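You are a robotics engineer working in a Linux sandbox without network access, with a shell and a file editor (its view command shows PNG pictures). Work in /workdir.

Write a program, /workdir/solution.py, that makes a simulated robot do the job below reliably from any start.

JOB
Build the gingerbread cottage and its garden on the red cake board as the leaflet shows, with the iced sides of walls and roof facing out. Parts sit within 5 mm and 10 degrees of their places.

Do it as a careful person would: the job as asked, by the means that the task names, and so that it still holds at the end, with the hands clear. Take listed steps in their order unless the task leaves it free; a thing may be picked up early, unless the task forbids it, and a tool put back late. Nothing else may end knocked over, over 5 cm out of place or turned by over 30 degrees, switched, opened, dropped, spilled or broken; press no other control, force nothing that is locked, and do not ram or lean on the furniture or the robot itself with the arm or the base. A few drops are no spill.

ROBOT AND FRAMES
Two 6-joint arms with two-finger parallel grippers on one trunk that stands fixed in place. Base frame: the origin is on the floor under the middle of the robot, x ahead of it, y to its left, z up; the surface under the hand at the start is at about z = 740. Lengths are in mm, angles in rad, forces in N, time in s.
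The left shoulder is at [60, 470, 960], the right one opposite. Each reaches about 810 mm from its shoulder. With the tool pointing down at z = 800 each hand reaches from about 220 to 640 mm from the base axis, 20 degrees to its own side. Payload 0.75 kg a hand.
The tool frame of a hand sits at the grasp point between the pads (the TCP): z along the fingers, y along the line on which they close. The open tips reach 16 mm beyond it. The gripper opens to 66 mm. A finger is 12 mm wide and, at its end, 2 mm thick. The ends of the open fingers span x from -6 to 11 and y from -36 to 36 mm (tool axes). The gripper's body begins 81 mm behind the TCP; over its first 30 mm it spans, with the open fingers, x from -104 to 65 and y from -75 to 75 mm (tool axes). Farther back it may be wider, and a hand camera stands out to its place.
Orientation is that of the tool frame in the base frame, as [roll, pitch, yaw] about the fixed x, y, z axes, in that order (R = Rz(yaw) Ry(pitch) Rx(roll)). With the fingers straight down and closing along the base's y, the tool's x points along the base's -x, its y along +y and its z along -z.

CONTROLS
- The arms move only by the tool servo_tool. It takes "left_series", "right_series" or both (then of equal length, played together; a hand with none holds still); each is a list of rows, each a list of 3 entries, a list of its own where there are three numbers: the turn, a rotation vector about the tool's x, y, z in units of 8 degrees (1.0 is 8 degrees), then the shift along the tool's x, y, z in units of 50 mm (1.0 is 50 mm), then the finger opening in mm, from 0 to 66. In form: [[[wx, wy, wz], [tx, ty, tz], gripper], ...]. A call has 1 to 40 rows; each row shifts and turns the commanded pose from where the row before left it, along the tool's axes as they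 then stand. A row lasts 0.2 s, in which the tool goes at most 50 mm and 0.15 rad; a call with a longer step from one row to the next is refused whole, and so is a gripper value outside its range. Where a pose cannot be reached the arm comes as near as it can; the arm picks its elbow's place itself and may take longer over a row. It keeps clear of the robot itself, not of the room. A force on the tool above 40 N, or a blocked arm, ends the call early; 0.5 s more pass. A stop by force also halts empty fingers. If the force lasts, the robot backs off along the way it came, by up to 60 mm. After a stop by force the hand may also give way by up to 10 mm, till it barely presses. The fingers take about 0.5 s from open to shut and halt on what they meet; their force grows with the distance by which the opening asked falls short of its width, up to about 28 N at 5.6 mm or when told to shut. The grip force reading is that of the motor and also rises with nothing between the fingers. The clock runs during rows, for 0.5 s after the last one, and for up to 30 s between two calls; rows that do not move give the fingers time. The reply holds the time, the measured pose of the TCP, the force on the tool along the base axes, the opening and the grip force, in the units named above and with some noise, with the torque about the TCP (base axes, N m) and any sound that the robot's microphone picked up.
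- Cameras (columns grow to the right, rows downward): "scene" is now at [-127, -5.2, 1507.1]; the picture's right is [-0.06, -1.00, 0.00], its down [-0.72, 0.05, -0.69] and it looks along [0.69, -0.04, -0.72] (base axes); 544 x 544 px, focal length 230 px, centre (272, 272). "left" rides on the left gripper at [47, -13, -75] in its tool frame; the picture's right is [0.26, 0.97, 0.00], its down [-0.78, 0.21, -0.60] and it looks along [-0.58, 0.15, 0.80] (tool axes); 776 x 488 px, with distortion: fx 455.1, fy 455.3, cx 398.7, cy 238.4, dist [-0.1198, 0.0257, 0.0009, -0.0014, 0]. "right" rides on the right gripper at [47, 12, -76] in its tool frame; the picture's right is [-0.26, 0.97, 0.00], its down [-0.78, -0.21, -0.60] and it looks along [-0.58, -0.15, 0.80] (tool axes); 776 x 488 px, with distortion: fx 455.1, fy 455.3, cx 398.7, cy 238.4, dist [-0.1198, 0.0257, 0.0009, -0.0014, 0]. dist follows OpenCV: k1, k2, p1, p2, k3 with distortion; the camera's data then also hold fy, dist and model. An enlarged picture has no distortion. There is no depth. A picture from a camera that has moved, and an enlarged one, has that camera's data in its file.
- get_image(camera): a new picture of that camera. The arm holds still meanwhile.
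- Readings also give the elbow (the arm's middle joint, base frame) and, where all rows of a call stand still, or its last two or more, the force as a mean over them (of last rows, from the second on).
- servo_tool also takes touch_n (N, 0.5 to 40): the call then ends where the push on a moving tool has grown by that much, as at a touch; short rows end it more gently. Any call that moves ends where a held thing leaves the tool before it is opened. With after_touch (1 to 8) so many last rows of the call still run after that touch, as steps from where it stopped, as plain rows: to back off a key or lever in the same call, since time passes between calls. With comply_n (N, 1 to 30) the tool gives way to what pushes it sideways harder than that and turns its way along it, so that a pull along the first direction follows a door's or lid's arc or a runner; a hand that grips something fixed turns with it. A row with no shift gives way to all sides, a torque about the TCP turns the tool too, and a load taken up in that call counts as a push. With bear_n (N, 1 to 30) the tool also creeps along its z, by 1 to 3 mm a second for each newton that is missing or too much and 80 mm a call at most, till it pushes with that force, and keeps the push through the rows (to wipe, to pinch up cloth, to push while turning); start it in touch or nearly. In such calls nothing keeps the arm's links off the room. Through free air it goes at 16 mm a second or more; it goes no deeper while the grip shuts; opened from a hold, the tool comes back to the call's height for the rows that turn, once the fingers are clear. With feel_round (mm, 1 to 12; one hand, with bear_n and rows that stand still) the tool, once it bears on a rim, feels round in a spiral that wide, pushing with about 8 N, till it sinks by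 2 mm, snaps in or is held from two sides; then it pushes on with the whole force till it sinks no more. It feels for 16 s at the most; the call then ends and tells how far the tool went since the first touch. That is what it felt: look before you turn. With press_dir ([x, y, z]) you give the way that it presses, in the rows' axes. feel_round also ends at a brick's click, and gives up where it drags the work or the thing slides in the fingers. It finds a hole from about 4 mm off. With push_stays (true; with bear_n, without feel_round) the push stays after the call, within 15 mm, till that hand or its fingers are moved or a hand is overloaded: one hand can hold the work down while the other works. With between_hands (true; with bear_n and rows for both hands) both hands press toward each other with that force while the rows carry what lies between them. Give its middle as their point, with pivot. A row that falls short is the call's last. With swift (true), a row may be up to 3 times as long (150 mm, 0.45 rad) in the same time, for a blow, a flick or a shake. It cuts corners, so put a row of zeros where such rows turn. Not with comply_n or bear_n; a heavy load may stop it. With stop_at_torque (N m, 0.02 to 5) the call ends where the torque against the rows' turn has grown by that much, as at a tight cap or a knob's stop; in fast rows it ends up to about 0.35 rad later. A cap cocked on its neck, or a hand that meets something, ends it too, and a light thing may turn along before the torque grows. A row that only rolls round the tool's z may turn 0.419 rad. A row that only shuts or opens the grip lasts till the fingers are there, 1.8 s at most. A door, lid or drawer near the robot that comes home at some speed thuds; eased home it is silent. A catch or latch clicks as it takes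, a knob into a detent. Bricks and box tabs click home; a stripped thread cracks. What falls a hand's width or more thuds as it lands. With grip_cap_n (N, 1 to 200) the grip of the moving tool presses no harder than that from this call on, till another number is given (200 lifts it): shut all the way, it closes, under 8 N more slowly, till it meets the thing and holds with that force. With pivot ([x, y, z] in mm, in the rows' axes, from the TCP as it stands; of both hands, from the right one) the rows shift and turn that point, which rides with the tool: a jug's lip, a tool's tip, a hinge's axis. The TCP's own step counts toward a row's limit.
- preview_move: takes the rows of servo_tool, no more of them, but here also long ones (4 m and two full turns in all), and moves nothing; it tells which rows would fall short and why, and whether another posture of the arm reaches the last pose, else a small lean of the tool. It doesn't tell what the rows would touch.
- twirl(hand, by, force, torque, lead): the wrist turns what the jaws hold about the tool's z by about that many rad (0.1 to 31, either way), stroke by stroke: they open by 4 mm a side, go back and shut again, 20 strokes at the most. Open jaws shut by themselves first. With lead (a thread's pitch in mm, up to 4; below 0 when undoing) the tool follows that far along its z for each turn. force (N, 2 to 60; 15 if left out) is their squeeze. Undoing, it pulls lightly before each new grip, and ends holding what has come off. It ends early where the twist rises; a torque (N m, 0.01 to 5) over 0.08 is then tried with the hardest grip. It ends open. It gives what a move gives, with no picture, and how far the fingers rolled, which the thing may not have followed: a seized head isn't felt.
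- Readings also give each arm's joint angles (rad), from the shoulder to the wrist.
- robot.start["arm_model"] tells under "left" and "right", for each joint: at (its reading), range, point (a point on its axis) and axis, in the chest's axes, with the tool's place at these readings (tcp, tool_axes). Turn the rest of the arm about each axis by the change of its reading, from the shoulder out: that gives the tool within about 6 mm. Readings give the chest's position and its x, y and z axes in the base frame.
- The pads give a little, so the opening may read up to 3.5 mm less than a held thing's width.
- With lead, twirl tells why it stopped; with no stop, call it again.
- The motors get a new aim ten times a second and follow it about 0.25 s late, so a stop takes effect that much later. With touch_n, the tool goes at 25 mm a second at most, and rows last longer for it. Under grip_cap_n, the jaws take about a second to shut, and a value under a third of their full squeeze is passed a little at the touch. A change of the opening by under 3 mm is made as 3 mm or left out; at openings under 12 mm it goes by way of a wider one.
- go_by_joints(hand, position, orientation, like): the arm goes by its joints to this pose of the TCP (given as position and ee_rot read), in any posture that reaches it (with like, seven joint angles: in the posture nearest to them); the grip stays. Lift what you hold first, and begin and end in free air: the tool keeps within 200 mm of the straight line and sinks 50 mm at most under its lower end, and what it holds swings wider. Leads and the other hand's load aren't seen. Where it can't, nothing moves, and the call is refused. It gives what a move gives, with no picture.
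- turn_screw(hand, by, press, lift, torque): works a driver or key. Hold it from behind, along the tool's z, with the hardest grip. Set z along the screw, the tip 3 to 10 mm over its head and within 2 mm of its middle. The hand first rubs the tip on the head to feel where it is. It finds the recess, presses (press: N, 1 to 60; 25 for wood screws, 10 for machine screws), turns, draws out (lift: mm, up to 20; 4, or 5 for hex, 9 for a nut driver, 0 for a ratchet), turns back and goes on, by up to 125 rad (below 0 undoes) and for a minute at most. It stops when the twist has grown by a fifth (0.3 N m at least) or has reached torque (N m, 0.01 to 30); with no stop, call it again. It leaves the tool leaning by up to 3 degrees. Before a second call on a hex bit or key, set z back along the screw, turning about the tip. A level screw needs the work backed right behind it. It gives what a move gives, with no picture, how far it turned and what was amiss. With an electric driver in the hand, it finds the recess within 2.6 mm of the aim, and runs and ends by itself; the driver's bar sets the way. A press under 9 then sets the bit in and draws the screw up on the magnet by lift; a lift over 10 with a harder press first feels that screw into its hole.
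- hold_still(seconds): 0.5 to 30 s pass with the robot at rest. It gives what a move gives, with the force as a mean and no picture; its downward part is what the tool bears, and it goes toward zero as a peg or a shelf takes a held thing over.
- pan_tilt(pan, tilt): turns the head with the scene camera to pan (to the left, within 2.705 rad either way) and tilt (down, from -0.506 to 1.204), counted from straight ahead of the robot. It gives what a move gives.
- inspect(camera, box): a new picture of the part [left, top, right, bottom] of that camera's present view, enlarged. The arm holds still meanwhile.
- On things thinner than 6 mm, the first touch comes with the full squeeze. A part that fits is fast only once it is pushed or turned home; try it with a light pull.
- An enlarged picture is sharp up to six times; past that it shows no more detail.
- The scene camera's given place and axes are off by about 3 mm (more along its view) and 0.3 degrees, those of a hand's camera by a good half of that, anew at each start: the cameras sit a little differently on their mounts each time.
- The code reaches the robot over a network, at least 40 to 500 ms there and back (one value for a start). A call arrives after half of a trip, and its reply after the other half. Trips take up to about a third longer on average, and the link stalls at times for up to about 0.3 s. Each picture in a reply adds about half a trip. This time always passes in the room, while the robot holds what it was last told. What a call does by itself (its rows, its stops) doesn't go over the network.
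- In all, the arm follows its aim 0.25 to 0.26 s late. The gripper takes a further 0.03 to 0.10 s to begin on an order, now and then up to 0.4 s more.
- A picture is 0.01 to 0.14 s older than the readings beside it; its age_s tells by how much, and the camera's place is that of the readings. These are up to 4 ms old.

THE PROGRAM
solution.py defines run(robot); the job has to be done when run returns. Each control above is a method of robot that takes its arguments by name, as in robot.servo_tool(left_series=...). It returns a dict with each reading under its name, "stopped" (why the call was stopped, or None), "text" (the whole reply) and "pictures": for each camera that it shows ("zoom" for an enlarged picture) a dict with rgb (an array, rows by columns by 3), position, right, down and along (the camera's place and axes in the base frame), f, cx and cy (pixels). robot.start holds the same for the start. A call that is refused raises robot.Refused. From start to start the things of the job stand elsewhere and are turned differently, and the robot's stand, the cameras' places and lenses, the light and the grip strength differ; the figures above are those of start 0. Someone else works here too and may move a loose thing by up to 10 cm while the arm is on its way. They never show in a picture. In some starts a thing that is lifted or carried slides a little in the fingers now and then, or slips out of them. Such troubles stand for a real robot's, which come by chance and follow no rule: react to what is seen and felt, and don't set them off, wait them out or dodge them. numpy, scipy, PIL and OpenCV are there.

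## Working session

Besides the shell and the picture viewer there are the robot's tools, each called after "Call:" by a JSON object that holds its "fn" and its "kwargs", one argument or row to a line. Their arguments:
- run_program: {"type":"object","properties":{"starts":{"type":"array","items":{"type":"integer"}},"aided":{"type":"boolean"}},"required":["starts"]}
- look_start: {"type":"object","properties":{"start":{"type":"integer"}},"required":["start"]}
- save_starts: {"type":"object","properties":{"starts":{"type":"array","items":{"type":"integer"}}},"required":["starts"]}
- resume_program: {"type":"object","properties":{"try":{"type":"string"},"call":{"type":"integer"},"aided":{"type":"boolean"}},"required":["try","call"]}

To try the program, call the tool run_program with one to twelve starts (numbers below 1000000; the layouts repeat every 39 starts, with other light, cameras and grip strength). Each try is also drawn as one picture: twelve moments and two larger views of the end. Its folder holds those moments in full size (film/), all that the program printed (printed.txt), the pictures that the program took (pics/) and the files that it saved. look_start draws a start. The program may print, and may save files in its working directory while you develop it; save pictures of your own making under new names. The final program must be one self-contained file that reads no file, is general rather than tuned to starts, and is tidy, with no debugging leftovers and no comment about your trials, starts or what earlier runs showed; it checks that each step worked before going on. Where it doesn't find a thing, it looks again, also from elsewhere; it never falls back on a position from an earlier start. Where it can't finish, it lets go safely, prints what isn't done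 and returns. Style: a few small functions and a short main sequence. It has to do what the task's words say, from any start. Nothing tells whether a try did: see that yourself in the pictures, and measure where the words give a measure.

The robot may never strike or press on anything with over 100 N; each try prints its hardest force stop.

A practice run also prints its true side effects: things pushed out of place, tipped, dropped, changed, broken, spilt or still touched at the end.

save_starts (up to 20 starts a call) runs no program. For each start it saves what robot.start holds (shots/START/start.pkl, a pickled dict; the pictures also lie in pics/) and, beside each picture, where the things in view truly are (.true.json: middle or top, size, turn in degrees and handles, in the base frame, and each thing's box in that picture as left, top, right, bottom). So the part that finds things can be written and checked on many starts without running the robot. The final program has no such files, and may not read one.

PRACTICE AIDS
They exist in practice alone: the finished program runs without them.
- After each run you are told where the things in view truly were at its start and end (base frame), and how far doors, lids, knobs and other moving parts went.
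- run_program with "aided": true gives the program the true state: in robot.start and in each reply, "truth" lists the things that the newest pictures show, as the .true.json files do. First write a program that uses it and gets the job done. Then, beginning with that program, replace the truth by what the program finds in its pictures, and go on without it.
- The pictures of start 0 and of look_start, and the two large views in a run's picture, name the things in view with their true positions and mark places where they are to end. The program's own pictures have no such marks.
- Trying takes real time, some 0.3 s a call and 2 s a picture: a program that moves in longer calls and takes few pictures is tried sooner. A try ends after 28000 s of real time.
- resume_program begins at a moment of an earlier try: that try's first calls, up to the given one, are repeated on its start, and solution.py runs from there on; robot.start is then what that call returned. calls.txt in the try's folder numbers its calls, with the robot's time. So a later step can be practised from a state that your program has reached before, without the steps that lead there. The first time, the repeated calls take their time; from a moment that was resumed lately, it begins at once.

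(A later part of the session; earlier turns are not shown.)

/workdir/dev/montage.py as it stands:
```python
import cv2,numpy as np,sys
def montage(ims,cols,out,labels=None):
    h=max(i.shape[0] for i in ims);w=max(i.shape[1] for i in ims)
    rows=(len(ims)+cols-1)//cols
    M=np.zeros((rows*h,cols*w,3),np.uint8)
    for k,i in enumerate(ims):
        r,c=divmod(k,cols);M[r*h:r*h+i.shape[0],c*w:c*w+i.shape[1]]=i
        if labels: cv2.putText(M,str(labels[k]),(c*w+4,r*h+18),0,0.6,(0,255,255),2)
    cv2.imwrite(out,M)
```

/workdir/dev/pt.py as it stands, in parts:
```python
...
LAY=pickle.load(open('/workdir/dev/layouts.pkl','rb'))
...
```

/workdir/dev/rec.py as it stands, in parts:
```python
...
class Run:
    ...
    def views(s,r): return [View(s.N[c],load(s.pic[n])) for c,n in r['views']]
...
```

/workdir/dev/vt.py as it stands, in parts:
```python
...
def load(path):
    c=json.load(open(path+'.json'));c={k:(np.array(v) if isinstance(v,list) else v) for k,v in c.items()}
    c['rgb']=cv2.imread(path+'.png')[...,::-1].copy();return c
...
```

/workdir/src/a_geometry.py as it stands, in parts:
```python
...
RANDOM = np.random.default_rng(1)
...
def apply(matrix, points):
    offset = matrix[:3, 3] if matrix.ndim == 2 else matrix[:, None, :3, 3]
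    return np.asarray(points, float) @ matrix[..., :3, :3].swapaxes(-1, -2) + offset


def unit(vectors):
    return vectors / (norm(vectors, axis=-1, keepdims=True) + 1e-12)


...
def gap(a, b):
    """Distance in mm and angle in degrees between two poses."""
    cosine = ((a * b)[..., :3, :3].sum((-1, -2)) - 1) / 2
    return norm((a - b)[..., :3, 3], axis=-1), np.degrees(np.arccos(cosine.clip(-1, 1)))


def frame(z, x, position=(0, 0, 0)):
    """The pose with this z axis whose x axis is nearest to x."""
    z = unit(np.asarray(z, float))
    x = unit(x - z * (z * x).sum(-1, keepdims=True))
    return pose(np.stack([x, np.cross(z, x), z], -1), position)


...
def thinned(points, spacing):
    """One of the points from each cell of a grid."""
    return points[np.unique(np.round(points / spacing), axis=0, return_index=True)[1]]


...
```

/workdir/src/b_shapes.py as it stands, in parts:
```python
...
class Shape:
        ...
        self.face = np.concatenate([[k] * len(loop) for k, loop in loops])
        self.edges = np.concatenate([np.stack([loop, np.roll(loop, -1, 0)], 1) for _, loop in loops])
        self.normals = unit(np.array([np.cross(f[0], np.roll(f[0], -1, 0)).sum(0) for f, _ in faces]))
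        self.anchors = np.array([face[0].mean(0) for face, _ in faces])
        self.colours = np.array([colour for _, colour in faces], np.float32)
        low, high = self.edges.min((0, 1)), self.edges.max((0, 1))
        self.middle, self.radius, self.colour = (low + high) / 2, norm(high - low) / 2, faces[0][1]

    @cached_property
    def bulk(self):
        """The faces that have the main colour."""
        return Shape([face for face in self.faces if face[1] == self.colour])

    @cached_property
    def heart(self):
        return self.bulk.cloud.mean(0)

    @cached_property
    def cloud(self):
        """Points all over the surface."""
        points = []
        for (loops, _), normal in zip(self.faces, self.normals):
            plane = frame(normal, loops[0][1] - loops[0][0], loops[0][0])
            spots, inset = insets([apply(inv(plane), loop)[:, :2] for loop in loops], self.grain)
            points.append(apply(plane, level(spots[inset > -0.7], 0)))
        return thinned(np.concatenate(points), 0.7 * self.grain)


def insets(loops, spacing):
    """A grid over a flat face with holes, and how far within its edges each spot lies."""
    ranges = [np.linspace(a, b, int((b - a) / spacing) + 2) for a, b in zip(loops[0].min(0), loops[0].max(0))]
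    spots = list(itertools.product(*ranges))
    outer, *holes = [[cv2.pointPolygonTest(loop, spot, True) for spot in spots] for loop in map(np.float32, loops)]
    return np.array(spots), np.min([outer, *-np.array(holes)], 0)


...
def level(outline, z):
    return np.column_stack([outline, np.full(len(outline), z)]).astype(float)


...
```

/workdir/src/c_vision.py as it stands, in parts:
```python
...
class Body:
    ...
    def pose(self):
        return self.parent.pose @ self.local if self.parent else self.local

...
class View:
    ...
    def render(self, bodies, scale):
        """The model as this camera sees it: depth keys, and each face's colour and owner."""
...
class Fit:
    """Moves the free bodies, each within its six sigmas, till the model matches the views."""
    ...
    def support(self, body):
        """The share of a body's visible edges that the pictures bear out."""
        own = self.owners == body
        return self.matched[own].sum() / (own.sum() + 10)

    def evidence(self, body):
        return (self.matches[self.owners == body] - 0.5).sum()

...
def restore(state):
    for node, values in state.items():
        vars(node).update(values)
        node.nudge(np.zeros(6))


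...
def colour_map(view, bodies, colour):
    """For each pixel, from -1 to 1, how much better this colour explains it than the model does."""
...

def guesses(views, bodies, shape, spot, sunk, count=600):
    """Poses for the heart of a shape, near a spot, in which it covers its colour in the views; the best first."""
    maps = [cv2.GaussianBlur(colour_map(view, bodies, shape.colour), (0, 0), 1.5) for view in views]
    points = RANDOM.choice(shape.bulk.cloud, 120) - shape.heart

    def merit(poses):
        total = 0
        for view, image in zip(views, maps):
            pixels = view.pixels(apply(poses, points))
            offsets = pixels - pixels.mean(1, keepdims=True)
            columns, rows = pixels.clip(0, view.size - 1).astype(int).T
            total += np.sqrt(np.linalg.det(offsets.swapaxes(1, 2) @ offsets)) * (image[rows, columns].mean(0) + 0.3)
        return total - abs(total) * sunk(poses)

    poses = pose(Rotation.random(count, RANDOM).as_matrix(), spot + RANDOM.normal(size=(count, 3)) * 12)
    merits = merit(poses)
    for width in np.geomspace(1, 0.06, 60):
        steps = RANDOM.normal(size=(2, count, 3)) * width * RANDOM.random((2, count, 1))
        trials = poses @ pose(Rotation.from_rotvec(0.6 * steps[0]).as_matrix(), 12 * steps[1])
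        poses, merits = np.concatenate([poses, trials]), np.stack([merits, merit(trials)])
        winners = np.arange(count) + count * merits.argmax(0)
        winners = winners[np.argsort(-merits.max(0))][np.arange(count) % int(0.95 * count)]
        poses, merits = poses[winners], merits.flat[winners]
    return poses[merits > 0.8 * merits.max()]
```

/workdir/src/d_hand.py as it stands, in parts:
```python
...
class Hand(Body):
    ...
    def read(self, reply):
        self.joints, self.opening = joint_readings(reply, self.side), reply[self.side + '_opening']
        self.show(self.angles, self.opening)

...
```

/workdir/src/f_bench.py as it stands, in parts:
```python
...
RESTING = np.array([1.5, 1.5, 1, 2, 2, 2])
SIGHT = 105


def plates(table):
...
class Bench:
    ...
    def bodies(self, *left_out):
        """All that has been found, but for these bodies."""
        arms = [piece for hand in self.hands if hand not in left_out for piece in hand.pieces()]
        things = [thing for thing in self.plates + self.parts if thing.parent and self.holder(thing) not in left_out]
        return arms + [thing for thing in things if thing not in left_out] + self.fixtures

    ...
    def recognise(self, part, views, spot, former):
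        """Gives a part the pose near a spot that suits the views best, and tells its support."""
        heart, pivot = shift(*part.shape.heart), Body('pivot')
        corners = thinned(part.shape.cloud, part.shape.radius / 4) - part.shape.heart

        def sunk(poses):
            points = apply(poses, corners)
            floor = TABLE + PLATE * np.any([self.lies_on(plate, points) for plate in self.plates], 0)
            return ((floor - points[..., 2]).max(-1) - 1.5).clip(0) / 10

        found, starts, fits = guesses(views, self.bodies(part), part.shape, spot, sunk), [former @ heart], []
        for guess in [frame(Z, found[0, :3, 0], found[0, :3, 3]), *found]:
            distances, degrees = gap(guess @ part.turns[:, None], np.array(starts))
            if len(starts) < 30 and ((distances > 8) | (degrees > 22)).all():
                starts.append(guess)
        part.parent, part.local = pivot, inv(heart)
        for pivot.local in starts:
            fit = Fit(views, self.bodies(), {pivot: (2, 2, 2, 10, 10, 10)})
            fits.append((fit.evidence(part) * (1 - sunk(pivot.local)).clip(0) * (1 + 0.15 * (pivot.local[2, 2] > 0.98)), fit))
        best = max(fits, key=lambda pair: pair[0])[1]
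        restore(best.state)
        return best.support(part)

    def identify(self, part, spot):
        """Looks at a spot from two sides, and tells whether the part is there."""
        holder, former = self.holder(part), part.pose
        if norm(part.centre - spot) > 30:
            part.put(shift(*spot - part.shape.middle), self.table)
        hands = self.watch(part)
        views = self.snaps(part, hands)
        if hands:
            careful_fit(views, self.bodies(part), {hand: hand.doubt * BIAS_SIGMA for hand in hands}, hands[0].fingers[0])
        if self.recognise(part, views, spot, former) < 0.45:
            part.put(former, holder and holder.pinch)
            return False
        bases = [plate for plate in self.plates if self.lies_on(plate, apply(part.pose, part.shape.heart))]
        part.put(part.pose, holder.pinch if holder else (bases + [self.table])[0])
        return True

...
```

```bash
cd /workdir && cat dev/hooks.py dev/state.py dev/idt.py dev/x2.py dev/fake.py dev/build.py dev/pt.py dev/rec.py; ls runs | tr '\n' ' '; ls shots | tr '\n' ' '
```

```text
# ================================================================ DEV HOOKS
import pickle as _pk, time as _tm, traceback as _tb, os as _os, functools as _ft
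cv2.setNumThreads(1)
np.set_printoptions(precision=1,suppress=True,linewidth=250)
_D=dict(n=0,t=0,B=None,truth=None,log=None,pk=None)
def _say(*a):
    print(f"[{_D['n']} {_D['t']:.0f}s]",*a,file=_D['log'],flush=True)
def _rec(**k): _pk.dump(dict(k,n=_D['n'],t=_D['t']),_D['pk']);_D['pk'].flush()
class _Robot:
    def __init__(s,r): s.r=r;s.start=r.start;s.Refused=r.Refused
    def __getattr__(s,name):
        def call(**k):
            r=getattr(s.r,name)(**k);_D['n']+=1;_D['t']=r.get('t',_D['t'])
            if r.get('truth'): _D['truth']=r['truth']
            for p_ in r['pictures'].values(): p_['n']=_D['n']
            odd=[l for l in r['text'].split('\n') if any(w in l for w in('heard','stopped','reach','body'))]
            if odd: _say('!!',odd)
            if name!='inspect': _rec(kind='call',name=name,r={a:b for a,b in r.items() if a not in('pictures','text','truth')},aims=[h.aim for h in _D['B'].hands] if _D['B'] else None,ways=[h.lead for h in _D['B'].hands] if _D['B'] else None,side=[a[0] for a in k if 'series' in a])
            return r
        return call
def _wrap(owner,name,around):
    f=owner[name] if isinstance(owner,dict) else getattr(owner,name)
    g=_ft.wraps(f)(lambda *a,**k: around(f,*a,**k))
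    owner.__setitem__(name,g) if isinstance(owner,dict) else setattr(owner,name,g)
def _init(f,s,*a): f(s,*a);_D['B']=s
_wrap(Bench,'__init__',_init)
def _view(f,s,camera,picture): f(s,camera,picture);s.n=picture.get('n')
_wrap(View,'__init__',_view)
def _dev(a,b):
    d=inv(a)@b;return np.r_[b[:3,3]-a[:3,3],np.degrees(a[:3,:3]@rotation_vector(d))]
def _fit(f,views,bodies,sought,subject,steady={}):
    B=_D['B'];pre=get_state(B);K={id(v):k for k,v in nodes_of(B).items()};p0={n:n.pose for n in sought};t=_tm.process_time();s0=subject.pose@shift(*subject.shape.middle)
    fit=f(views,bodies,sought,subject,steady)
    tr=''
    if _D['truth'] and subject in B.parts:
        c=min(_D['truth'],key=lambda t:norm(np.array(t['centre'])-subject.centre));tr=f"est-true {subject.centre-c['centre']} tilt {c['tilt']}"
    _rec(kind='fit',pre=pre,post=get_state(B),views=[(K[id(v.camera)],v.n) for v in views],sought={K[id(n)]:s for n,s in sought.items()},steady={K[id(n)]:s for n,s in steady.items()},subject=K.get(id(subject)),truth=_D['truth'],support=fit.support(subject))
    _say(f"   fit {subject.name} sup {fit.support(subject):.2f} agr",' '.join(f'{fit.agreement(v):.2f}' for v in views),f"w{fit.sigmas[0]/list(sought.values())[0][0]:.0f} cpu {_tm.process_time()-t:.1f}",'moved',_dev(s0,subject.pose@shift(*subject.shape.middle)),
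         ' '.join(f'{K[id(n)]} {_dev(p0[n],n.pose) if n in B.hands else _dev(pre[K[id(n)]][1],n.local)}' for n in sought if n is not subject),tr)
    return fit
_wrap(globals(),'careful_fit',_fit)
def _steer(f,s,target,*a,**k):
    d=_dev(s.pose,target);n=_D['n'];f(s,target,*a,**k);_say(f'   steer {s.side} {d} left {_dev(target,s.pose)} calls {_D["n"]-n}')
_wrap(Hand,'steer',_steer)
def _home(f,s,target,points=PAD[None],*a):
    n=_D['n'];f(s,target,points,*a);m=shift(*points.mean(0));_say(f'   home {s.side} left {_dev(target@m,s.pose@m)} calls {_D["n"]-n}')
_wrap(Hand,'home_in',_home)
def _travel(f,s,hand,tool):
    n=_D['n'];t=_tm.process_time();f(s,hand,tool)
    if n!=_D['n']: _say(f'   travel {hand.side} to {tool[:3,3]} z {np.round(tool[:3,2]*10)} left {_dev(tool,hand.pose)} q {np.round(hand.joints*10)} bias {np.degrees(hand.bias)} cpu {_tm.process_time()-t:.1f}')
_wrap(Bench,'travel',_travel)
def _plan(f,s,part,site):
    t=_tm.process_time();plan,to=f(s,part,site)
    _say(f"plan {part.name} {plan.hold.hand.side} cost {plan.cost:.1f} pad {apply(plan.hold.tool,PAD)} w {plan.hold.width}",f'-> pad {apply(plan.taker.tool,PAD)}' if plan.taker else '','STOPOVER'*(to is not site),f'cpu {_tm.process_time()-t:.1f}');return plan,to
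_wrap(Bench,'plan',_plan)
def _grip(f,s,o):
    n=_D['n'];f(s,o)
    if n!=_D['n'] and o==0: _say(f'   shut {s.side} {s.opening}')
_wrap(Hand,'grip',_grip)
def _misfit(f,*a): r=f(*a);_say(f'      misfit h {r[0].mean():.1f} max {r[0].max():.1f} aside {r[1]:.1f}');return r
_wrap(globals(),'misfit',_misfit)
def _named(f,*a,**k):
    _say(f.__name__,*[x.name for x in a if isinstance(x,Body)])
    try: return f(*a,**k)
    except Setback as e: _say('SETBACK',f.__name__,e);raise
for _n in('pick_up','hand_over','ease_in','let_go','slide'):
    if _n in globals(): _wrap(globals(),_n,_named)
def _advance(f,*a,**k):
    try: return f(*a,**k)
    except Setback as e: _say('SETBACK',e);raise
_wrap(globals(),'advance',_advance)
def _install(f,B,part,*a):
    i=B.parts.index(part)
    if ONLY is not None and i not in ONLY: return True
    t=_D['t'];r=f(B,part,*a);m=shift(*part.shape.middle);_say('=====',i,part.name,r,f"{_D['t']-t:.0f}s",_dev(nearest(part.site.pose@part.turns,part.pose)@m,part.pose@m));return r
_wrap(globals(),'install',_install)
def _snaps(f,s,body,hands):
    _D['views']=f(s,body,hands);_D['pre']=get_state(s);return _D['views']
_wrap(Bench,'snaps',_snaps)
def _identify(f,s,part,spot):
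    t=_tm.process_time();former=(part.parent is not None,part.pose);r=f(s,part,spot);K={id(v):k for k,v in nodes_of(s).items()};tr=''
    if _D['truth']:
        c=min(_D['truth'],key=lambda t:norm(np.array(t['centre'])-part.centre));tr=f"est-true {part.centre-c['centre']} tilt {c['tilt']} {c['name']}"
    _rec(kind='fit',what='identify',spot=spot,former=former,pre=_D['pre'],post=get_state(s),views=[(K[id(v.camera)],v.n) for v in _D['views']],subject=K[id(part)],truth=_D['truth'],support=0,ok=r)
    _say(f'identify {part.name} {r} at {part.centre} tilt {np.degrees(np.arccos(part.pose[2,2])):.0f} on',part.parent and part.parent.name,f'cpu {_tm.process_time()-t:.1f}',tr);return r
_wrap(Bench,'identify',_identify)
_run=run
def run(robot):
    _D['log']=open('dev.log','w');_D['pk']=open('dev.pkl','wb');_pk.dump(robot.start,open('start.pkl','wb'))
    try: (globals().get('experiment') or _run)(_Robot(robot))
    except Exception: _say(_tb.format_exc());print(_tb.format_exc()[-700:])
    _say('END cpu',_tm.process_time());_rec(kind='end',post=get_state(_D['B']))
# shared by the run hooks and the offline tools
def nodes_of(B):
    N={'eye':B.eye,'table':B.table,'trunk':B.fixtures[0],'leaflet':B.fixtures[1]}
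    N.update({p.name:p for p in B.plates});N.update({f'p{i}':p for i,p in enumerate(B.parts)})
    for h in B.hands: N.update({h.side:h,h.side+'.pinch':h.pinch,h.side+'.cam':h.camera})
    return N
def get_state(B):
    N=nodes_of(B);K={id(v):k for k,v in N.items()}
    S={k:(K.get(id(v.parent)),v.local.copy()) for k,v in N.items()}
    S['homes']=[p.site.local for p in B.plates]
    S['hands']=[dict(joints=h.joints,bias=h.bias,opening=h.opening,doubt=h.doubt,aim=h.aim,lead=h.lead,jaws=h.jaws,width=getattr(h,'width',0),load=K.get(id(h.load))) for h in B.hands]
    return S
def set_state(B,S):
    N=nodes_of(B)
    for k,v in N.items(): v.parent,v.local=N.get(S[k][0]),S[k][1].copy()
    for p_,m in zip(B.plates,S.get('homes',[])): p_.site.local=m
    for h,d in zip(B.hands,S['hands']): vars(h).update(d);h.load=N.get(d['load']);h.show(h.angles,h.opening)
# idt.py runs... : replays the recognitions offline
from rec import *
ims=[];labs=[];want=os.environ.get('W','')
for run in sys.argv[1:]:
    R=Run(run);B=R.B;seen=[]
    for r in [f for f in R.fits if f.get('what')=='identify']:
        set_state(B,r['pre']);V=R.views(r);part=R.N[r['subject']]
        if run[:3]=='013' and part is not B.parts[7]:
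            for p_ in B.parts[11:13]+B.parts[15:]: p_.parent=None
            m=[colour_map(V[0],B.bodies(),c)[242:302,242:302].clip(0).sum() for c in (PINK,PURPLE,YELLOW)]
            if max(m)<200 or any(norm(s-r['spot'])<15 for s in seen): continue
            seen.append(r['spot']);part=B.parts[(11,15,17)[np.argmax(m)]]
        if want not in part.name: continue
        hands=[v.camera.parent for v in V[1:]];t=time.time()
        f=Fit(V,B.bodies(part),{h:h.doubt*BIAS_SIGMA for h in hands})
        part.parent=B.table;sup=B.recognise(part,V,r['spot'],r['former'][1])
        c=min(r['truth'],key=lambda t:norm(np.array(t['centre'])-part.centre));e=part.centre-c['centre'];tilt=np.degrees(np.arccos(part.pose[2,2]))
        if not os.environ.get('Q'): print(run[9:],r['n'],part.name[:6],f'sup {sup:.2f} agr {f.agreement(V[-1]):.2f} z {part.centre[2]:.0f} tilt {tilt:.0f}',f"{e} {c['tilt']}" if norm(e)<25 else '',f'{time.time()-t:.0f}s')
        for v in V:
            u=np.round(v.pixels(part.centre)).astype(int).clip(80,v.size-80);h=80 if part.shape.radius<40 else 240;u=u.clip(h,v.size-h)
            ims.append(cv2.resize(overlay(v,B.bodies())[u[1]-h:u[1]+h,u[0]-h:u[0]+h],(160,160) if h==80 else (320,320)));labs.append(f'{run[9:]} {r["n"]} t{tilt:.0f}')
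montage(ims,1600//ims[0].shape[0],'/workdir/tmp/'+os.environ.get('O','a')+'.png',labs)


def experiment(robot):
    bench=Bench(robot);bench.survey();bench.calibrate(bench.hands[1])
    view=next(bench.views_of_table())
    for i,part in enumerate(bench.parts):
        if not part.parent:
            ok=any(bench.identify(part,spot) for spot in bench.sightings(part,view))
            _say('FOUND',i,part.name,ok)
    bench.find(bench.parts[7])
# a kinematic stand-in for the robot, to catch plain bugs: fake.py START
import sys;sys.path.insert(0,'/workdir/dev')
from lib import *
import pt
n=int(sys.argv[1]);os.makedirs('/workdir/tmp/fake',exist_ok=True);os.chdir('/workdir/tmp/fake')
from pt import *
class Fake:
    Refused=ValueError
    def __init__(s,n):
        s.start=R(n).start;s.W=setup(n);s.t=0;rng=np.random.default_rng(n)
        s.cmd={h.side:tool_pose(h.side,h.joints) for h in s.W.hands}
        for h in s.W.hands: h.nudge(rng.normal(size=6)*[.7,.7,.7,2,2,2])
        for part in s.W.parts:
            if not part.parent: part.put(s.W.tray.pose@shift(rng.uniform(-130,-90),rng.uniform(-100,100)),s.W.tray)
    def reply(s):
        r=dict(stopped=None,text='',t=s.t,pictures={})
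        for h in s.W.hands: r[h.side+'_joint angles']=np.insert(h.joints.round(3),2,0);r[h.side+'_opening']=h.opening;r[h.side+'_position']=tool_pose(h.side,h.joints)[:3,3]
        return r
    def servo_tool(s,**k):
        for h in s.W.hands:
            for w,t,g in k.get(h.side+'_series',[]):
                assert norm(w)*8<=8.59 and norm(t)<=1,(w,t)
                s.cmd[h.side]=s.cmd[h.side]@pose(Rotation.from_rotvec(np.radians(8)*np.array(w)).as_matrix(),np.array(t)*50);s.t+=.2
                h.joints=joints_for(h.side,s.cmd[h.side])
                if g==0 and not h.load:
                    for part in s.W.parts+s.W.plates:
                        c=apply(inv(h.pose)@part.pose,part.shape.cloud)-PAD;c=c[(abs(c[:,0])<5)&(abs(c[:,2])<5)&(abs(c[:,1])<h.opening/2)]
                        if len(c): h.load=part;h.opening=np.ptp(c[:,1]);part.put(part.pose,h);break
                    else: h.opening=0
                elif g:
                    if h.load and h.load.parent is h: h.load.put(h.load.pose,s.W.table)
                    h.load=None;h.opening=g
                h.show(h.angles,h.opening)
        s.t+=.7;return s.reply()
    def inspect(s,camera,box):
        cam={'scene':s.W.eye,'left':s.W.hands[0].camera,'right':s.W.hands[1].camera}[camera];z=cam.whole.size[0]/(box[2]-box[0]);cx,cy=(cam.whole.centre-box[:2])*z
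        pic=dict(rgb=cam.whole.rgb,f=cam.whole.focal*z,cx=cx,cy=cy);keys,col,_=View(cam,pic).render(s.W.bodies(),1);pic['rgb']=cv2.GaussianBlur(col[keys&0xFFFF],(0,0),.8).astype(np.uint8)
        return dict(stopped=None,text='',pictures={'zoom':pic})
ns={};exec(compile(open('/workdir/solution.py').read(),'solution.py','exec'),ns);ns['run'](Fake(n))
# build.py dev [ONLY] [extra file] | final
import sys,re;sys.path.insert(0,'/workdir/dev')
from lib import *
s=source()
s=re.sub(r"\bp\('(\w+)', (-?[\d.]+)\)",lambda m:'%g'%round(PARAMS.get(m[1],float(m[2])),1),s)
if sys.argv[1]=='dev':
    s="import os\nfor _k in('OMP_NUM_THREADS','OPENBLAS_NUM_THREADS'): os.environ[_k]='1'\n"+s+f"\nONLY={sys.argv[2] if len(sys.argv)>2 else None}\n"+open('/workdir/dev/state.py').read()+open('/workdir/dev/hooks.py').read()+''.join(open(f).read() for f in sys.argv[3:])
open('/workdir/solution.py','w').write(s);compile(s,'solution.py','exec');print(len(s.split('\n')),'lines')
import sys;sys.path.insert(0,'/workdir/dev')
from lib import *
np.set_printoptions(precision=2,suppress=True,linewidth=200)
use(globals(),'abcdefg')
class R:
    def __init__(s,n): s.start=pickle.load(open(f'/workdir/shots/{n}/start.pkl','rb'))
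LAY=pickle.load(open('/workdir/dev/layouts.pkl','rb'))
def setup(n,bx=None,rx=None,tx=None,B=None):
    B=B or Bench(R(n));L=LAY[n];b=L['board'].copy();b[:2,3]=np.round((b[:2,3]-[35,15])/50)*50+[35,15]
    B.fixtures[1].local=b.copy();r=L['rack'].copy();t=L['tray'].copy()
    if bx: b[0,3]=min(b[0,3],bx)
    if rx: r[0,3]=min(r[0,3],rx)
    if tx: t[0,3]=min(t[0,3],tx)
    for p_,m in zip(B.plates,(b,r,t)): p_.put(m,B.table);p_.site.local=m
    def place(part,t):
        part.put(shift(*t['centre'])@turn(Z,t['yaw'])@turn(Y,t['tilt'])@shift(*-part.shape.middle),B.table)
    lol=[t for t in L['truth'] if 'lolli' in t['name']];gum=[t for t in L['truth'] if 'gum' in t['name']]
    for part,t in zip([p_ for p_ in B.parts if 'lolli' in p_.name],lol): place(part,t)
    for part,t in zip([p_ for p_ in B.parts if 'gum' in p_.name],gum): place(part,t)
    return B
def report(B,part):
    try: plan,site=B.plan(part,part.site)
    except Setback:
        P=Planner(part,part.site,B.hands,Obstacles(B.bodies(part,*B.hands)),None)
        pk=min(access(h,part.pose@part.turns,part.grasps,LIFT*Z,P.obstacles).min() for h in B.hands);e=min(v.min() for v in P.endings.values())
        return 'XX('+'p'*bool(pk==np.inf)+'e'*bool(e==np.inf)+')'
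    return plan.hold.hand.side[0]+('>' if plan.taker else '')+('S' if site is not part.site else '')+f'{plan.cost:.1f}'
if __name__=='__main__':
    lim=eval(sys.argv[2])
    for n in eval(sys.argv[1]):
        t0=time.time();B=setup(n,*lim);o=[]
        for part in B.parts:
            if part.parent: o.append(part.name.split()[0][:4]+':'+report(B,part))
            part.put(part.site.pose,B.board)
        print(n,B.board.pose[:2,3],' '.join(o),f'{time.time()-t0:.0f}s',flush=True)
# offline access to a run's records
import sys;sys.path.insert(0,'/workdir/dev')
from lib import *
use(globals(),'abcdefgh');exec(open('/workdir/dev/state.py').read())
np.set_printoptions(precision=1,suppress=True,linewidth=220)
def folder(run): return sorted(glob.glob(f'/workdir/runs/{run}*'))[0]
def records(run):
    out=[];f=open(folder(run)+'/dev.pkl','rb')
    while True:
        try: out.append(pickle.load(f))
        except Exception: return out
class Run:
    def __init__(s,run):
        s.dir=folder(run);s.start=pickle.load(open(s.dir+'/start.pkl','rb'));s.B=Bench(s);s.N=nodes_of(s.B);s.recs=records(run);s.fits=[r for r in s.recs if r['kind']=='fit']
        s.pic=dict(zip([int(l.split()[0]) for l in open(s.dir+'/calls.txt') if 'inspect' in l],sorted(f[:-4] for f in glob.glob(s.dir+'/pics/*_zoom.png'))))
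    def fit(s,n): return [r for r in s.fits if r['n']>=n][0]
    def views(s,r): return [View(s.N[c],load(s.pic[n])) for c,n in r['views']]
    def refit(s,r):
        set_state(s.B,r['pre']);V=s.views(r);return V,careful_fit(V,s.B.bodies(),{s.N[k]:v for k,v in r['sought'].items()},s.N[r['subject']],{s.N[k]:v for k,v in r['steady'].items()})
def dev(a,b):
    d=inv(a)@b;return np.r_[b[:3,3]-a[:3,3],np.degrees(a[:3,:3]@rotation_vector(d))]
if __name__=='__main__':
    # rec.py RUN pre|post|raw|refit cols scale n...
    R=Run(sys.argv[1]);ims=[];labs=[];sc=float(sys.argv[4])
    for a in sys.argv[5:]:
        n,_,sel=a.partition(':');r=R.fit(int(n))
        if sys.argv[2]=='refit': V,f=R.refit(r);print(n,f.support(R.N[r['subject']]),[round(f.agreement(v),2) for v in V])
        else: set_state(R.B,r['pre' if sys.argv[2]=='pre' else 'post']);V=R.views(r)
        for i,(v,(c,k)) in enumerate(zip(V,r['views'])):
            if sel and str(i) not in sel: continue
            im=v.rgb[...,::-1].copy() if sys.argv[2]=='raw' else overlay(v,R.B.bodies())
            ims.append(cv2.resize(im,None,fx=sc,fy=sc,interpolation=cv2.INTER_AREA));labs.append(f'{k} {c}')
    montage(ims,int(sys.argv[3]),'/workdir/tmp/a.png',labs)
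003_start0 004_start28 005_start28 006_start28 007_start12 007_start20 007_start21 007_start27 007_start38 007_start9 008_start12 008_start13 008_start24 008_start28 009_start12 009_start24 009_start28 010_start28 011_start12 011_start13 011_start19 011_start27 011_start9 012_start17 012_start21 012_start28 013_start0 013_start1 013_start10 013_start11 013_start14 013_start21 013_start22 013_start25 013_start29 013_start3 013_start34 013_start9 0 1 10 11 12 13 14 15 16 17 18 19 2 20 21 22 23 24 25 26 27 28 29 3 30 31 32 33 34 35 36 37 38 4 5 6 7 8 9 
```

View /workdir/start0/pics/000_scene.png

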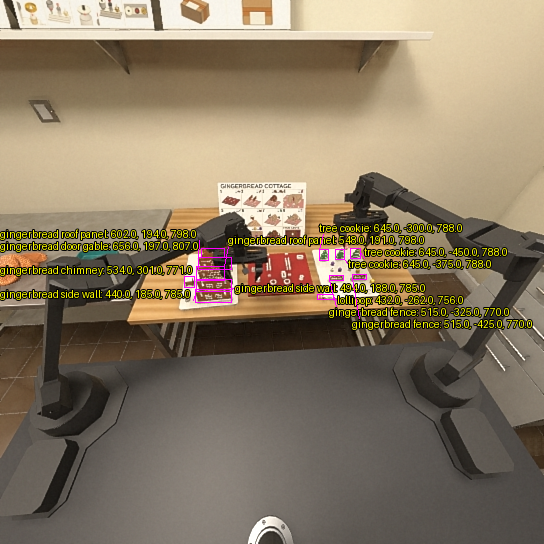

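```bash
cd /workdir && cat > tmp/l1.py <<'E'
import sys;sys.path.insert(0,'/workdir/dev')
from pt import *
np.set_printoptions(precision=0,suppress=True)
for n in range(39):
    L=LAY[n];o=[]
    for t in L['truth']:
        if 'lolli' in t['name'] or 'gum' in t['name']:
            c=apply(inv(L['tray']),t['centre']);o.append(f"{t['name'][:3] if 'lol' in t['name'] else t['name'][:6]}({c[0]:.0f},{c[1]:.0f},{c[2]:.0f} t{t['tilt']:.0f} y{t['yaw']:.0f})")
    print(n,f"tx{L['tray'][0,3]:.0f},{L['tray'][1,3]:.0f}",' '.join(o))
E
python tmp/l1.py; cat dev/lib.py
```

```text
0 tx575,-375 lol(-143,113,4 t104 y172) lol(145,-34,7 t81 y-3) gumdro(39,39,10 t0 y156) gumdro(-2,16,10 t0 y-88)
1 tx525,-375 lol(-47,132,-4 t81 y-54) lol(-153,-41,2 t100 y-135) gumdro(36,76,10 t0 y107)
2 tx469,-377 lol(35,74,7 t81 y148) lol(27,1,7 t81 y146) gumdro(-103,56,10 t0 y-48)
3 tx481,-370 lol(-26,86,7 t81 y60) lol(-147,-5,5 t106 y-125) gumdro(-91,108,10 t0 y133)
4 tx475,-375 lol(-96,48,7 t81 y-23) lol(129,-80,7 t79 y-90) gumdro(-54,109,10 t0 y-173)
5 tx572,-334 gumdro(-99,-50,10 t0 y105) gumdro(-98,-91,10 t0 y-148)
6 tx453,-419 lol(15,44,7 t81 y-49) lol(128,-39,7 t81 y22) gumdro(0,99,10 t0 y2)
7 tx525,-325 lol(25,119,19 t0 y99) lol(14,10,7 t81 y6) gumdro(-104,81,10 t0 y-136)
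8 tx528,-269 lol(38,36,7 t81 y-179) lol(-116,-30,8 t84 y70) gumdro(-126,75,10 t0 y-88)
9 tx425,-225 lol(12,79,7 t81 y-72) lol(153,13,19 t0 y-63) gumdro(-36,104,10 t0 y-86)
10 tx563,-234 lol(-1,119,2 t99 y-53) lol(37,-33,7 t81 y-82) gumdro(-105,49,10 t0 y122)
11 tx425,-425 lol(-153,16,2 t101 y-109) lol(130,-72,7 t81 y-126) gumdro(38,63,10 t0 y37)
12 tx425,-275 lol(-19,103,7 t81 y99) lol(117,-94,7 t81 y-3) gumdro(10,31,10 t0 y103)
13 tx425,-375 lol(36,79,7 t81 y152) lol(-28,-54,7 t81 y-3) gumdro(-44,-103,10 t0 y44)
14 tx555,-336 lol(-67,113,5 t73 y46) lol(-80,-125,1 t96 y97) gumdro(35,82,10 t0 y-175) gumdro(-29,-87,10 t0 y37)
15 tx475,-375 lol(-76,118,2 t67 y-30) lol(105,-74,7 t81 y9) gumdro(-149,66,10 t0 y-135)
16 tx425,-425 lol(-6,65,7 t81 y-56) lol(-30,-111,7 t81 y90) gumdro(42,41,10 t0 y-151)
17 tx425,-375 lol(-62,114,5 t74 y60) lol(112,15,7 t81 y4) gumdro(-32,36,10 t0 y148)
18 tx407,-416 lol(24,92,7 t81 y169) lol(-9,11,7 t81 y81) gumdro(-89,80,10 t0 y-179)
19 tx457,-324 lol(-131,67,7 t80 y67) lol(-134,-93,7 t79 y65) gumdro(-34,76,10 t0 y177)
20 tx471,-237 lol(-27,84,7 t81 y40) lol(-140,-67,7 t81 y156) gumdro(-75,115,10 t0 y-45)
21 tx425,-225 lol(27,61,7 t81 y31) lol(103,10,7 t81 y155) gumdro(-165,137,-3 t92 y-131)
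22 tx486,-379 lol(-138,109,5 t110 y172) lol(-71,-108,7 t114 y1) gumdro(-35,49,10 t0 y86)
23 tx525,-375 lol(26,94,7 t81 y-71) lol(-55,-102,7 t81 y-93) gumdro(-104,71,10 t0 y38)
24 tx486,-333 lol(-0,50,31 t0 y-88) lol(121,-95,7 t81 y-120) gumdro(-89,91,10 t0 y5)
25 tx525,-425 lol(-132,90,9 t85 y-149) lol(-30,-51,7 t81 y-1) gumdro(-26,126,-3 t92 y0)
26 tx526,-280 lol(14,90,7 t81 y154) lol(121,-99,6 t78 y169) gumdro(-103,133,-3 t92 y4)
27 tx468,-234 lol(-42,117,2 t67 y-57) lol(30,-44,7 t81 y-47) gumdro(-4,100,10 t0 y145)
28 tx425,-275 lol(-147,120,-5 t81 y148) lol(108,-27,7 t81 y-165) gumdro(38,110,10 t0 y53)
29 tx525,-325 lol(-88,41,8 t81 y-27) lol(24,-72,7 t81 y3) gumdro(-19,132,-2 t153 y-25)
30 tx525,-375 lol(-22,118,19 t0 y-116) lol(44,-19,7 t81 y-95) gumdro(-92,107,10 t0 y-27)
31 tx460,-435 lol(35,64,7 t81 y-150) lol(120,-21,7 t81 y-158) gumdro(36,25,10 t0 y-95)
32 tx524,-277 lol(-32,88,7 t81 y-13) lol(16,-19,7 t81 y91) gumdro(39,83,10 t0 y-92)
33 tx475,-375 lol(43,74,7 t81 y-163) lol(-63,-102,7 t81 y-89) gumdro(-144,112,10 t0 y-136)
34 tx575,-375 lol(20,121,1 t98 y-123) lol(-81,-119,2 t100 y-131) gumdro(-144,166,-3 t92 y-64) gumdro(121,0,10 t0 y18)
35 tx425,-375 lol(-20,78,7 t81 y128) lol(17,-77,7 t81 y158) gumdro(-91,101,10 t0 y148)
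36 tx425,-425 lol(-31,112,5 t74 y-31) lol(130,14,7 t81 y120) gumdro(-74,102,10 t0 y-158)
37 tx432,-385 lol(-87,103,6 t77 y154) lol(-3,-53,7 t81 y-45) gumdro(19,94,10 t0 y-88)
38 tx400,-222 lol(-5,130,-5 t81 y-66) lol(5,-73,7 t81 y66) gumdro(-20,62,10 t0 y-69)
import os
for k in('OMP_NUM_THREADS','OPENBLAS_NUM_THREADS'): os.environ[k]='1'
# loads src/*.py into one namespace with tunable parameters
import glob,json,os,sys,pickle,time
import numpy as np,cv2
sys.path.insert(0,'/workdir/dev')
from montage import montage
from vt import load,tagged
PF='/workdir/dev/params.json'
PARAMS=json.load(open(PF)) if os.path.exists(PF) else {}
DEFAULTS={}
def p(name,v): DEFAULTS.setdefault(name,v);return PARAMS.get(name,v)
def source(which='abcdefgh'): return ''.join(open(f).read() for f in sorted(glob.glob('/workdir/src/*.py')) if os.path.basename(f)[0] in which)
def use(ns,which='abc'): ns['p']=p;exec(compile(source(which),'src','exec'),ns)
def campose(c): 
    M=np.eye(4);U,_,V=np.linalg.svd(np.array([c['right'],c['down'],c['along']]).T);M[:3,:3]=U@V;M[:3,3]=c['position'];return M
def overlay(view,bodies,zoom=1,crop=None):
    import copy
    v=copy.copy(view);v.focal=view.focal*zoom;v.centre=view.centre*zoom;v.size=view.size*zoom
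    keys,colours,owners=v.render(bodies,1);c=colours[keys&0xFFFF]
    im=cv2.resize(view.rgb,None,fx=zoom,fy=zoom,interpolation=cv2.INTER_CUBIC)[...,::-1].copy()
    o=owners[keys&0xFFFF]
    e=np.zeros(keys.shape,bool);e[:-1]|=(np.abs(c[1:]-c[:-1]).max(2)>14)|(o[1:]!=o[:-1]);e[:,:-1]|=(np.abs(c[:,1:]-c[:,:-1]).max(2)>14)|(o[:,1:]!=o[:,:-1])
    im[e]=(im[e]*.3+np.array([255,255,0])*.7).astype(np.uint8)
    return im
```

```bash
cd /workdir && cat > tmp/l2.py <<'E'
import sys;sys.path.insert(0,'/workdir/dev')
from rec import *
ims=[];labs=[]
for n in (0,3,9,11,14,21,22,25,29,34,1,10):
    R=Run(f'013_start{n}');ks=sorted(R.pic);im=load(R.pic[ks[3]])['rgb'][...,::-1]
    ims.append(cv2.resize(im[60:480,60:480],(400,400)));labs.append(str(n))
montage(ims,4,'/workdir/tmp/a.png',labs)
E
sed -i 's/def folder(run): .*/def folder(run): return sorted(glob.glob(f"\/workdir\/runs\/{run}*"))[0]/' dev/rec.py; python tmp/l2.py
```

```text
(no output)
```

View /workdir/tmp/a.png

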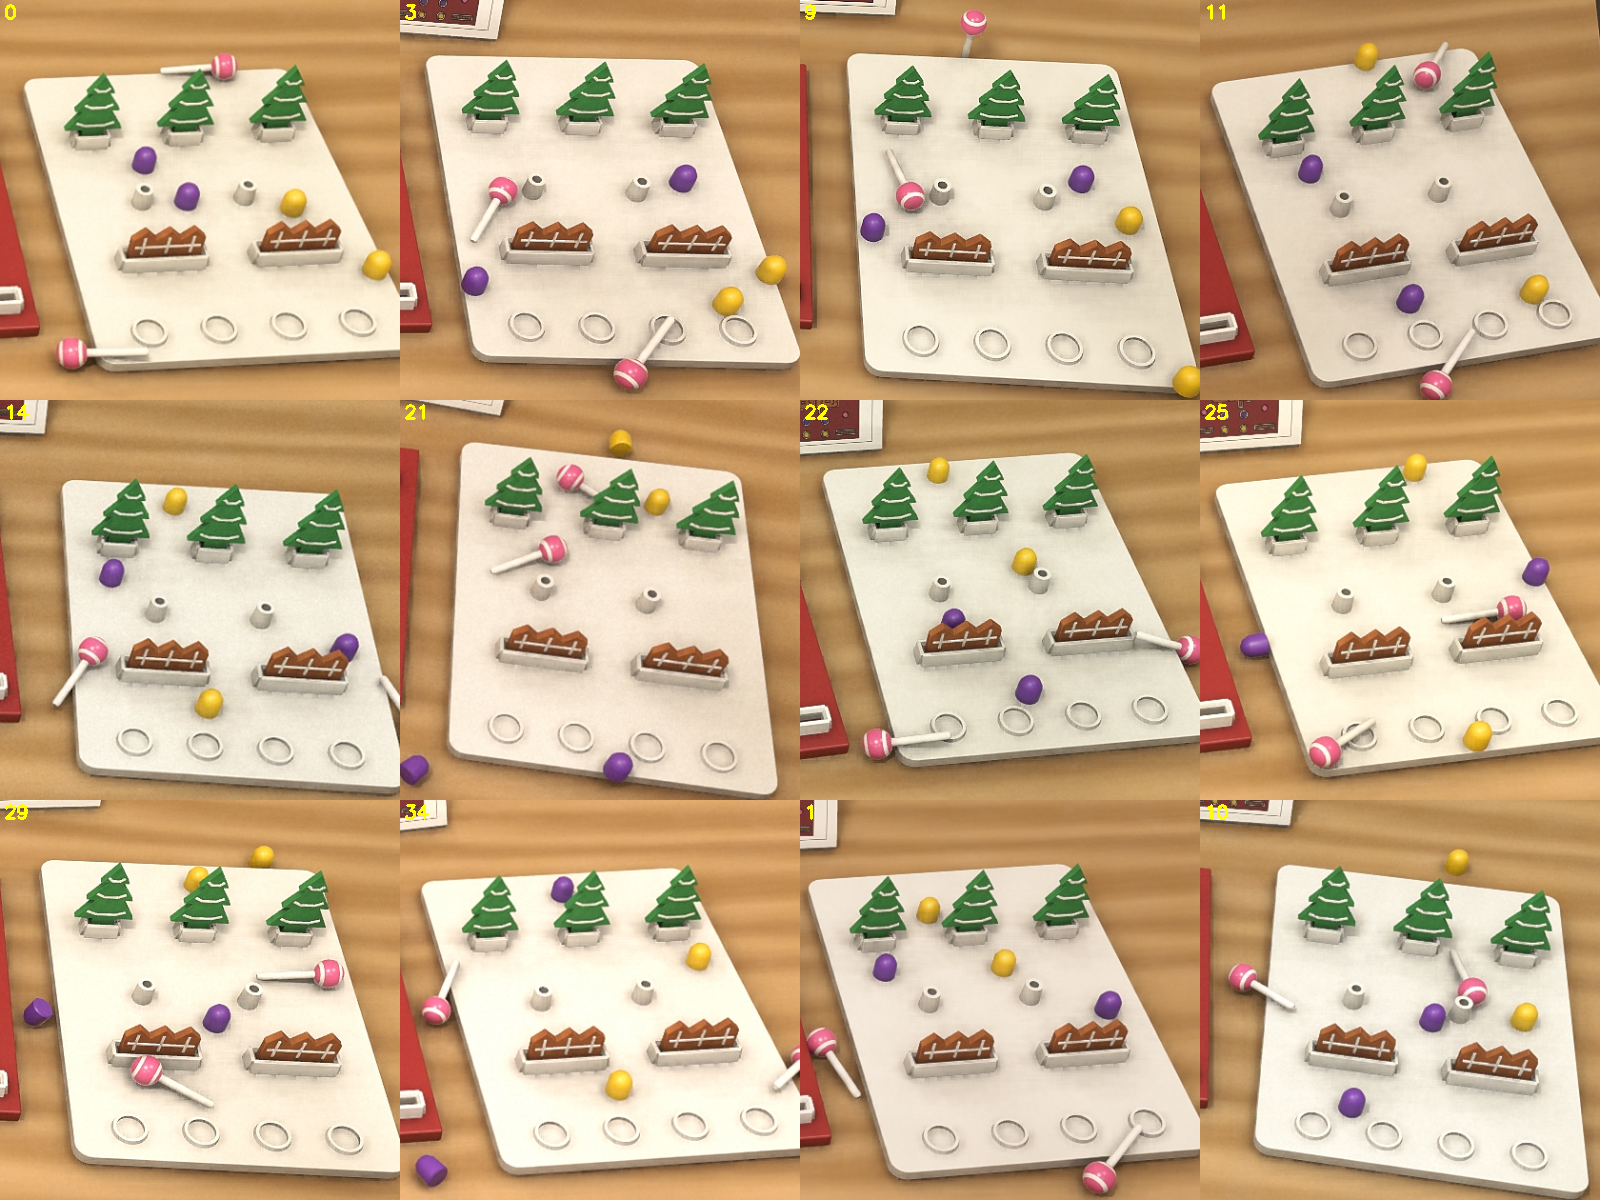

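```bash
cd /workdir && python - <<'E'
import re
s=open('src/b_shapes.py').read()
a=s.index("    @cached_property\n    def bulk");b=s.index("def insets")
s=s[:a]+'''    @cached_property
    def skin(self):
        """Points all over the surface, as rows of (position, normal, colour)."""
        rows = []
        for (loops, colour), normal in zip(self.faces, self.normals):
            plane = frame(normal, loops[0][1] - loops[0][0], loops[0][0])
            spots, inset = insets([apply(inv(plane), loop)[:, :2] for loop in loops], self.grain)
            rows += [(*point, *normal, *colour) for point in apply(plane, level(spots[inset > -0.7], 0))]
        return thinned(RANDOM.permutation(rows), 0.7 * self.grain)

    @cached_property
    def cloud(self):
        return self.skin[:, :3]

    @cached_property
    def bulk(self):
        """The part of the skin that has the main colour."""
        return self.skin[(self.skin[:, 6:] == self.colour).all(1)]

    @cached_property
    def heart(self):
        return self.bulk[:, :3].mean(0)


'''+s[b:]
open('src/b_shapes.py','w').write(s)
s=open('src/a_geometry.py').read()
s=s.replace("np.unique(np.round(points / spacing), axis=0","np.unique(np.round(points[:, :3] / spacing), axis=0")
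open('src/a_geometry.py','w').write(s)
s=open('src/c_vision.py').read()
a=s.index("def guesses")
s=s[:a]+'''class Silhouette:
    """Rates poses of a shape's heart by how much of the shape's colour it covers in the views."""

    def __init__(self, views, bodies, shape):
        self.views = views
        self.maps = [cv2.GaussianBlur(colour_map(view, bodies, shape.colour), (0, 0), 1.2) for view in views]
        self.depths = [1e9 / (view.render(bodies, 1)[0] >> 16).clip(1) for view in views]
        skin = RANDOM.permutation(shape.bulk)[:400]
        self.points, self.normals = skin[:, :3] - shape.heart, skin[:, 3:6]

    def cover(self, poses):
        total = 0
        for view, image, depths in zip(self.views, self.maps, self.depths):
            local = inv(view.camera.pose) @ poses
            points = apply(local, self.points)
            facing = (-unit(local[:, None, :3, 3]) @ local[:, :3, :3] @ self.normals.T)[:, 0].clip(0)
            columns, rows = (points[..., :2] / points[..., 2:] * view.focal + view.centre).clip(0, view.size - 1).astype(int).T
            total += (facing.T * (points[..., 2].T < depths[rows, columns] + 2) * (image[rows, columns] + p('lift', 0.2))).mean(0)
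        return total

    def guesses(self, spot, count=160):
        """Poses near a spot that cover the colour well, the best first."""
        poses = pose(Rotation.random(count, RANDOM).as_matrix(), spot + RANDOM.normal(size=(count, 3)) * 12)
        merits = self.cover(poses)
        for width in np.geomspace(1, 0.08, 150):
            steps = RANDOM.normal(size=(2, count, 3)) * width * RANDOM.random((2, count, 1))
            trials = poses @ pose(Rotation.from_rotvec(0.7 * steps[0]).as_matrix(), 10 * steps[1])
            trials[merits < 0.5 * merits.max(), :3, 3] = poses[merits.argmax(), :3, 3]
            trial_merits = self.cover(trials)
            poses[trial_merits > merits], merits = trials[trial_merits > merits], np.maximum(merits, trial_merits)
        return poses[np.argsort(-merits)[:(merits > 0.8 * merits.max()).sum() + 1]]
'''
open('src/c_vision.py','w').write(s)
s=open('src/f_bench.py').read()
a=s.index("        found, starts, fits = guesses");b=s.index("    def identify")
s=s[:a]+'''        silhouette = Silhouette(views, self.bodies(part), part.shape)
        found, starts, fits = silhouette.guesses(spot), [former @ heart], []
        for guess in [frame(Z, found[0, :3, 0], found[0, :3, 3]), *found]:
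            distances, degrees = gap(guess @ part.turns[:, None], np.array(starts))
            if len(starts) < 30 and ((distances > 8) | (degrees > 22)).all():
                starts.append(guess)
        part.parent, part.local = pivot, inv(heart)
        for pivot.local in starts:
            fit = Fit(views, self.bodies(), {pivot: (2, 2, 2, 10, 10, 10)})
            cover = silhouette.cover(pivot.local[None])[0]
            if DBG: print(f'   ev {fit.evidence(part):.0f} sup {fit.support(part):.2f} cover {cover:.3f} sunk {sunk(pivot.local):.1f}',pivot.local[:3,3],np.round(pivot.local[:3,2]*10))
            fits.append((fit.evidence(part).clip(0) * cover * (1 - sunk(pivot.local)).clip(0), fit))
        best = max(fits, key=lambda pair: pair[0])[1]
        restore(best.state)
        return best.support(part)

'''+s[b:]
s=s.replace("SIGHT = 105\n","SIGHT = 105\nDBG = __import__('os').environ.get('DBG')\n")
open('src/f_bench.py','w').write(s)
E
grep -n "bulk" src/*.py; (W=gum O=a python dev/idt.py 013_start21 013_start25 013_start29 013_start34 013_start10 013_start22 > tmp/o1.txt 2>&1 &  W=lolli O=b python dev/idt.py 013_start0 013_start1 013_start10 013_start11 013_start14 013_start21 013_start22 013_start25 013_start29 013_start3 013_start34 013_start9 > tmp/o2.txt 2>&1; wait); cat tmp/o1.txt tmp/o2.txt
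```

```text
src/b_shapes.py:40:    def bulk(self):
src/b_shapes.py:46:        return self.bulk[:, :3].mean(0)
src/c_vision.py:358:        skin = RANDOM.permutation(shape.bulk)[:400]
21 14 purple sup 0.90 agr 0.82 z 751 tilt 17 [-4.1  2.3  2. ] 92 4s
21 17 purple sup 0.89 agr 0.69 z 761 tilt 2  4s
21 33 yellow sup 0.70 agr 0.62 z 749 tilt 24  4s
21 36 yellow sup 0.87 agr 0.66 z 763 tilt 7  5s
25 14 purple sup 0.83 agr 0.80 z 749 tilt 91 [ 0.5 -3.8 -0.3] 92 5s
25 20 purple sup 0.96 agr 0.71 z 763 tilt 3  4s
25 35 yellow sup 0.95 agr 0.73 z 762 tilt 2  3s
25 39 yellow sup 0.95 agr 0.71 z 761 tilt 1  4s
29 14 purple sup 0.66 agr 0.76 z 754 tilt 16 [ 5.5 -7.   3.9] 153 4s
29 21 purple sup 0.96 agr 0.72 z 762 tilt 3  4s
29 36 yellow sup 0.94 agr 0.76 z 751 tilt 3  4s
29 40 yellow sup 0.95 agr 0.71 z 763 tilt 1  4s
34 14 purple sup 0.85 agr 0.81 z 748 tilt 89 [-3.3  3.2 -0.6] 92 3s
34 22 purple sup 0.96 agr 0.80 z 762 tilt 3 [-3.8  3.1 -0. ] 0 4s
34 39 yellow sup 0.96 agr 0.74 z 762 tilt 1  4s
34 42 yellow sup 0.94 agr 0.73 z 762 tilt 7  4s
10 14 purple sup 0.96 agr 0.78 z 761 tilt 5 [ 8.1  4.4 -0.5] 0 4s
10 17 purple sup 0.95 agr 0.68 z 762 tilt 8  4s
10 27 yellow sup 0.96 agr 0.69 z 762 tilt 5  4s
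10 30 yellow sup 0.92 agr 0.75 z 750 tilt 7  4s
22 17 purple sup 0.93 agr 0.71 z 762 tilt 3  5s
22 27 yellow sup 0.96 agr 0.83 z 762 tilt 1  4s
22 31 yellow sup 0.96 agr 0.84 z 761 tilt 4  5s
0 14 lollip sup 0.84 agr 0.73 z 756 tilt 105 [3.7 0.9 0.4] 104 2s
0 20 lollip sup 0.76 agr 0.75 z 761 tilt 83 [3.6 1.5 1.7] 81 2s
1 14 lollip sup 0.68 agr 0.79 z 754 tilt 101 [ 9.6 -0.7  0.5] 100 2s
1 18 lollip sup 0.83 agr 0.77 z 748 tilt 81 [ 7.3 -1.5  0.1] 81 2s
10 20 lollip sup 0.85 agr 0.85 z 754 tilt 95 [7.3 4.8 0.3] 99 2s
11 14 lollip sup 0.77 agr 0.77 z 756 tilt 102 [-1.8  1.5  1.7] 101 2s
14 23 lollip sup 0.81 agr 0.89 z 757 tilt 70 [-7.8  3.1 -0.3] 73 2s
21 20 lollip sup 0.79 agr 0.67 z 760 tilt 79 [-2.9  2.8  1. ] 81 2s
22 14 lollip sup 0.84 agr 0.60 z 759 tilt 109 [-1.9 -2.6  1.5] 110 2s
22 20 lollip sup 0.77 agr 0.64 z 758 tilt 113 [-0.2 -2.6 -0.5] 114 2s
25 17 lollip sup 0.76 agr 0.78 z 761 tilt 85 [ 2.4 -4.8 -0.2] 85 2s
25 31 lollip sup 0.81 agr 0.73 z 760 tilt 80 [ 1.8 -3.8  1.3] 81 2s
29 17 lollip sup 0.73 agr 0.81 z 759 tilt 79 [ 5.2 -5.  -1.2] 81 3s
3 14 lollip sup 0.79 agr 0.68 z 758 tilt 109 [-2.4 -4.2  0.6] 106 2s
3 20 lollip sup 0.86 agr 0.82 z 759 tilt 79 [-2.1 -3.7  0.5] 81 2s
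34 18 lollip sup 0.83 agr 0.77 z 754 tilt 98 [-3.2  3.5  0.9] 98 3s
34 31 lollip sup 0.76 agr 0.79 z 754 tilt 96 [-4.8  4.1  0.4] 100 3s
9 14 lollip sup 0.90 agr 0.74 z 761 tilt 83 [0.2 1.3 2.1] 81 2s
9 20 lollip sup 0.00 agr 0.76 z 31 tilt 0  2s
```

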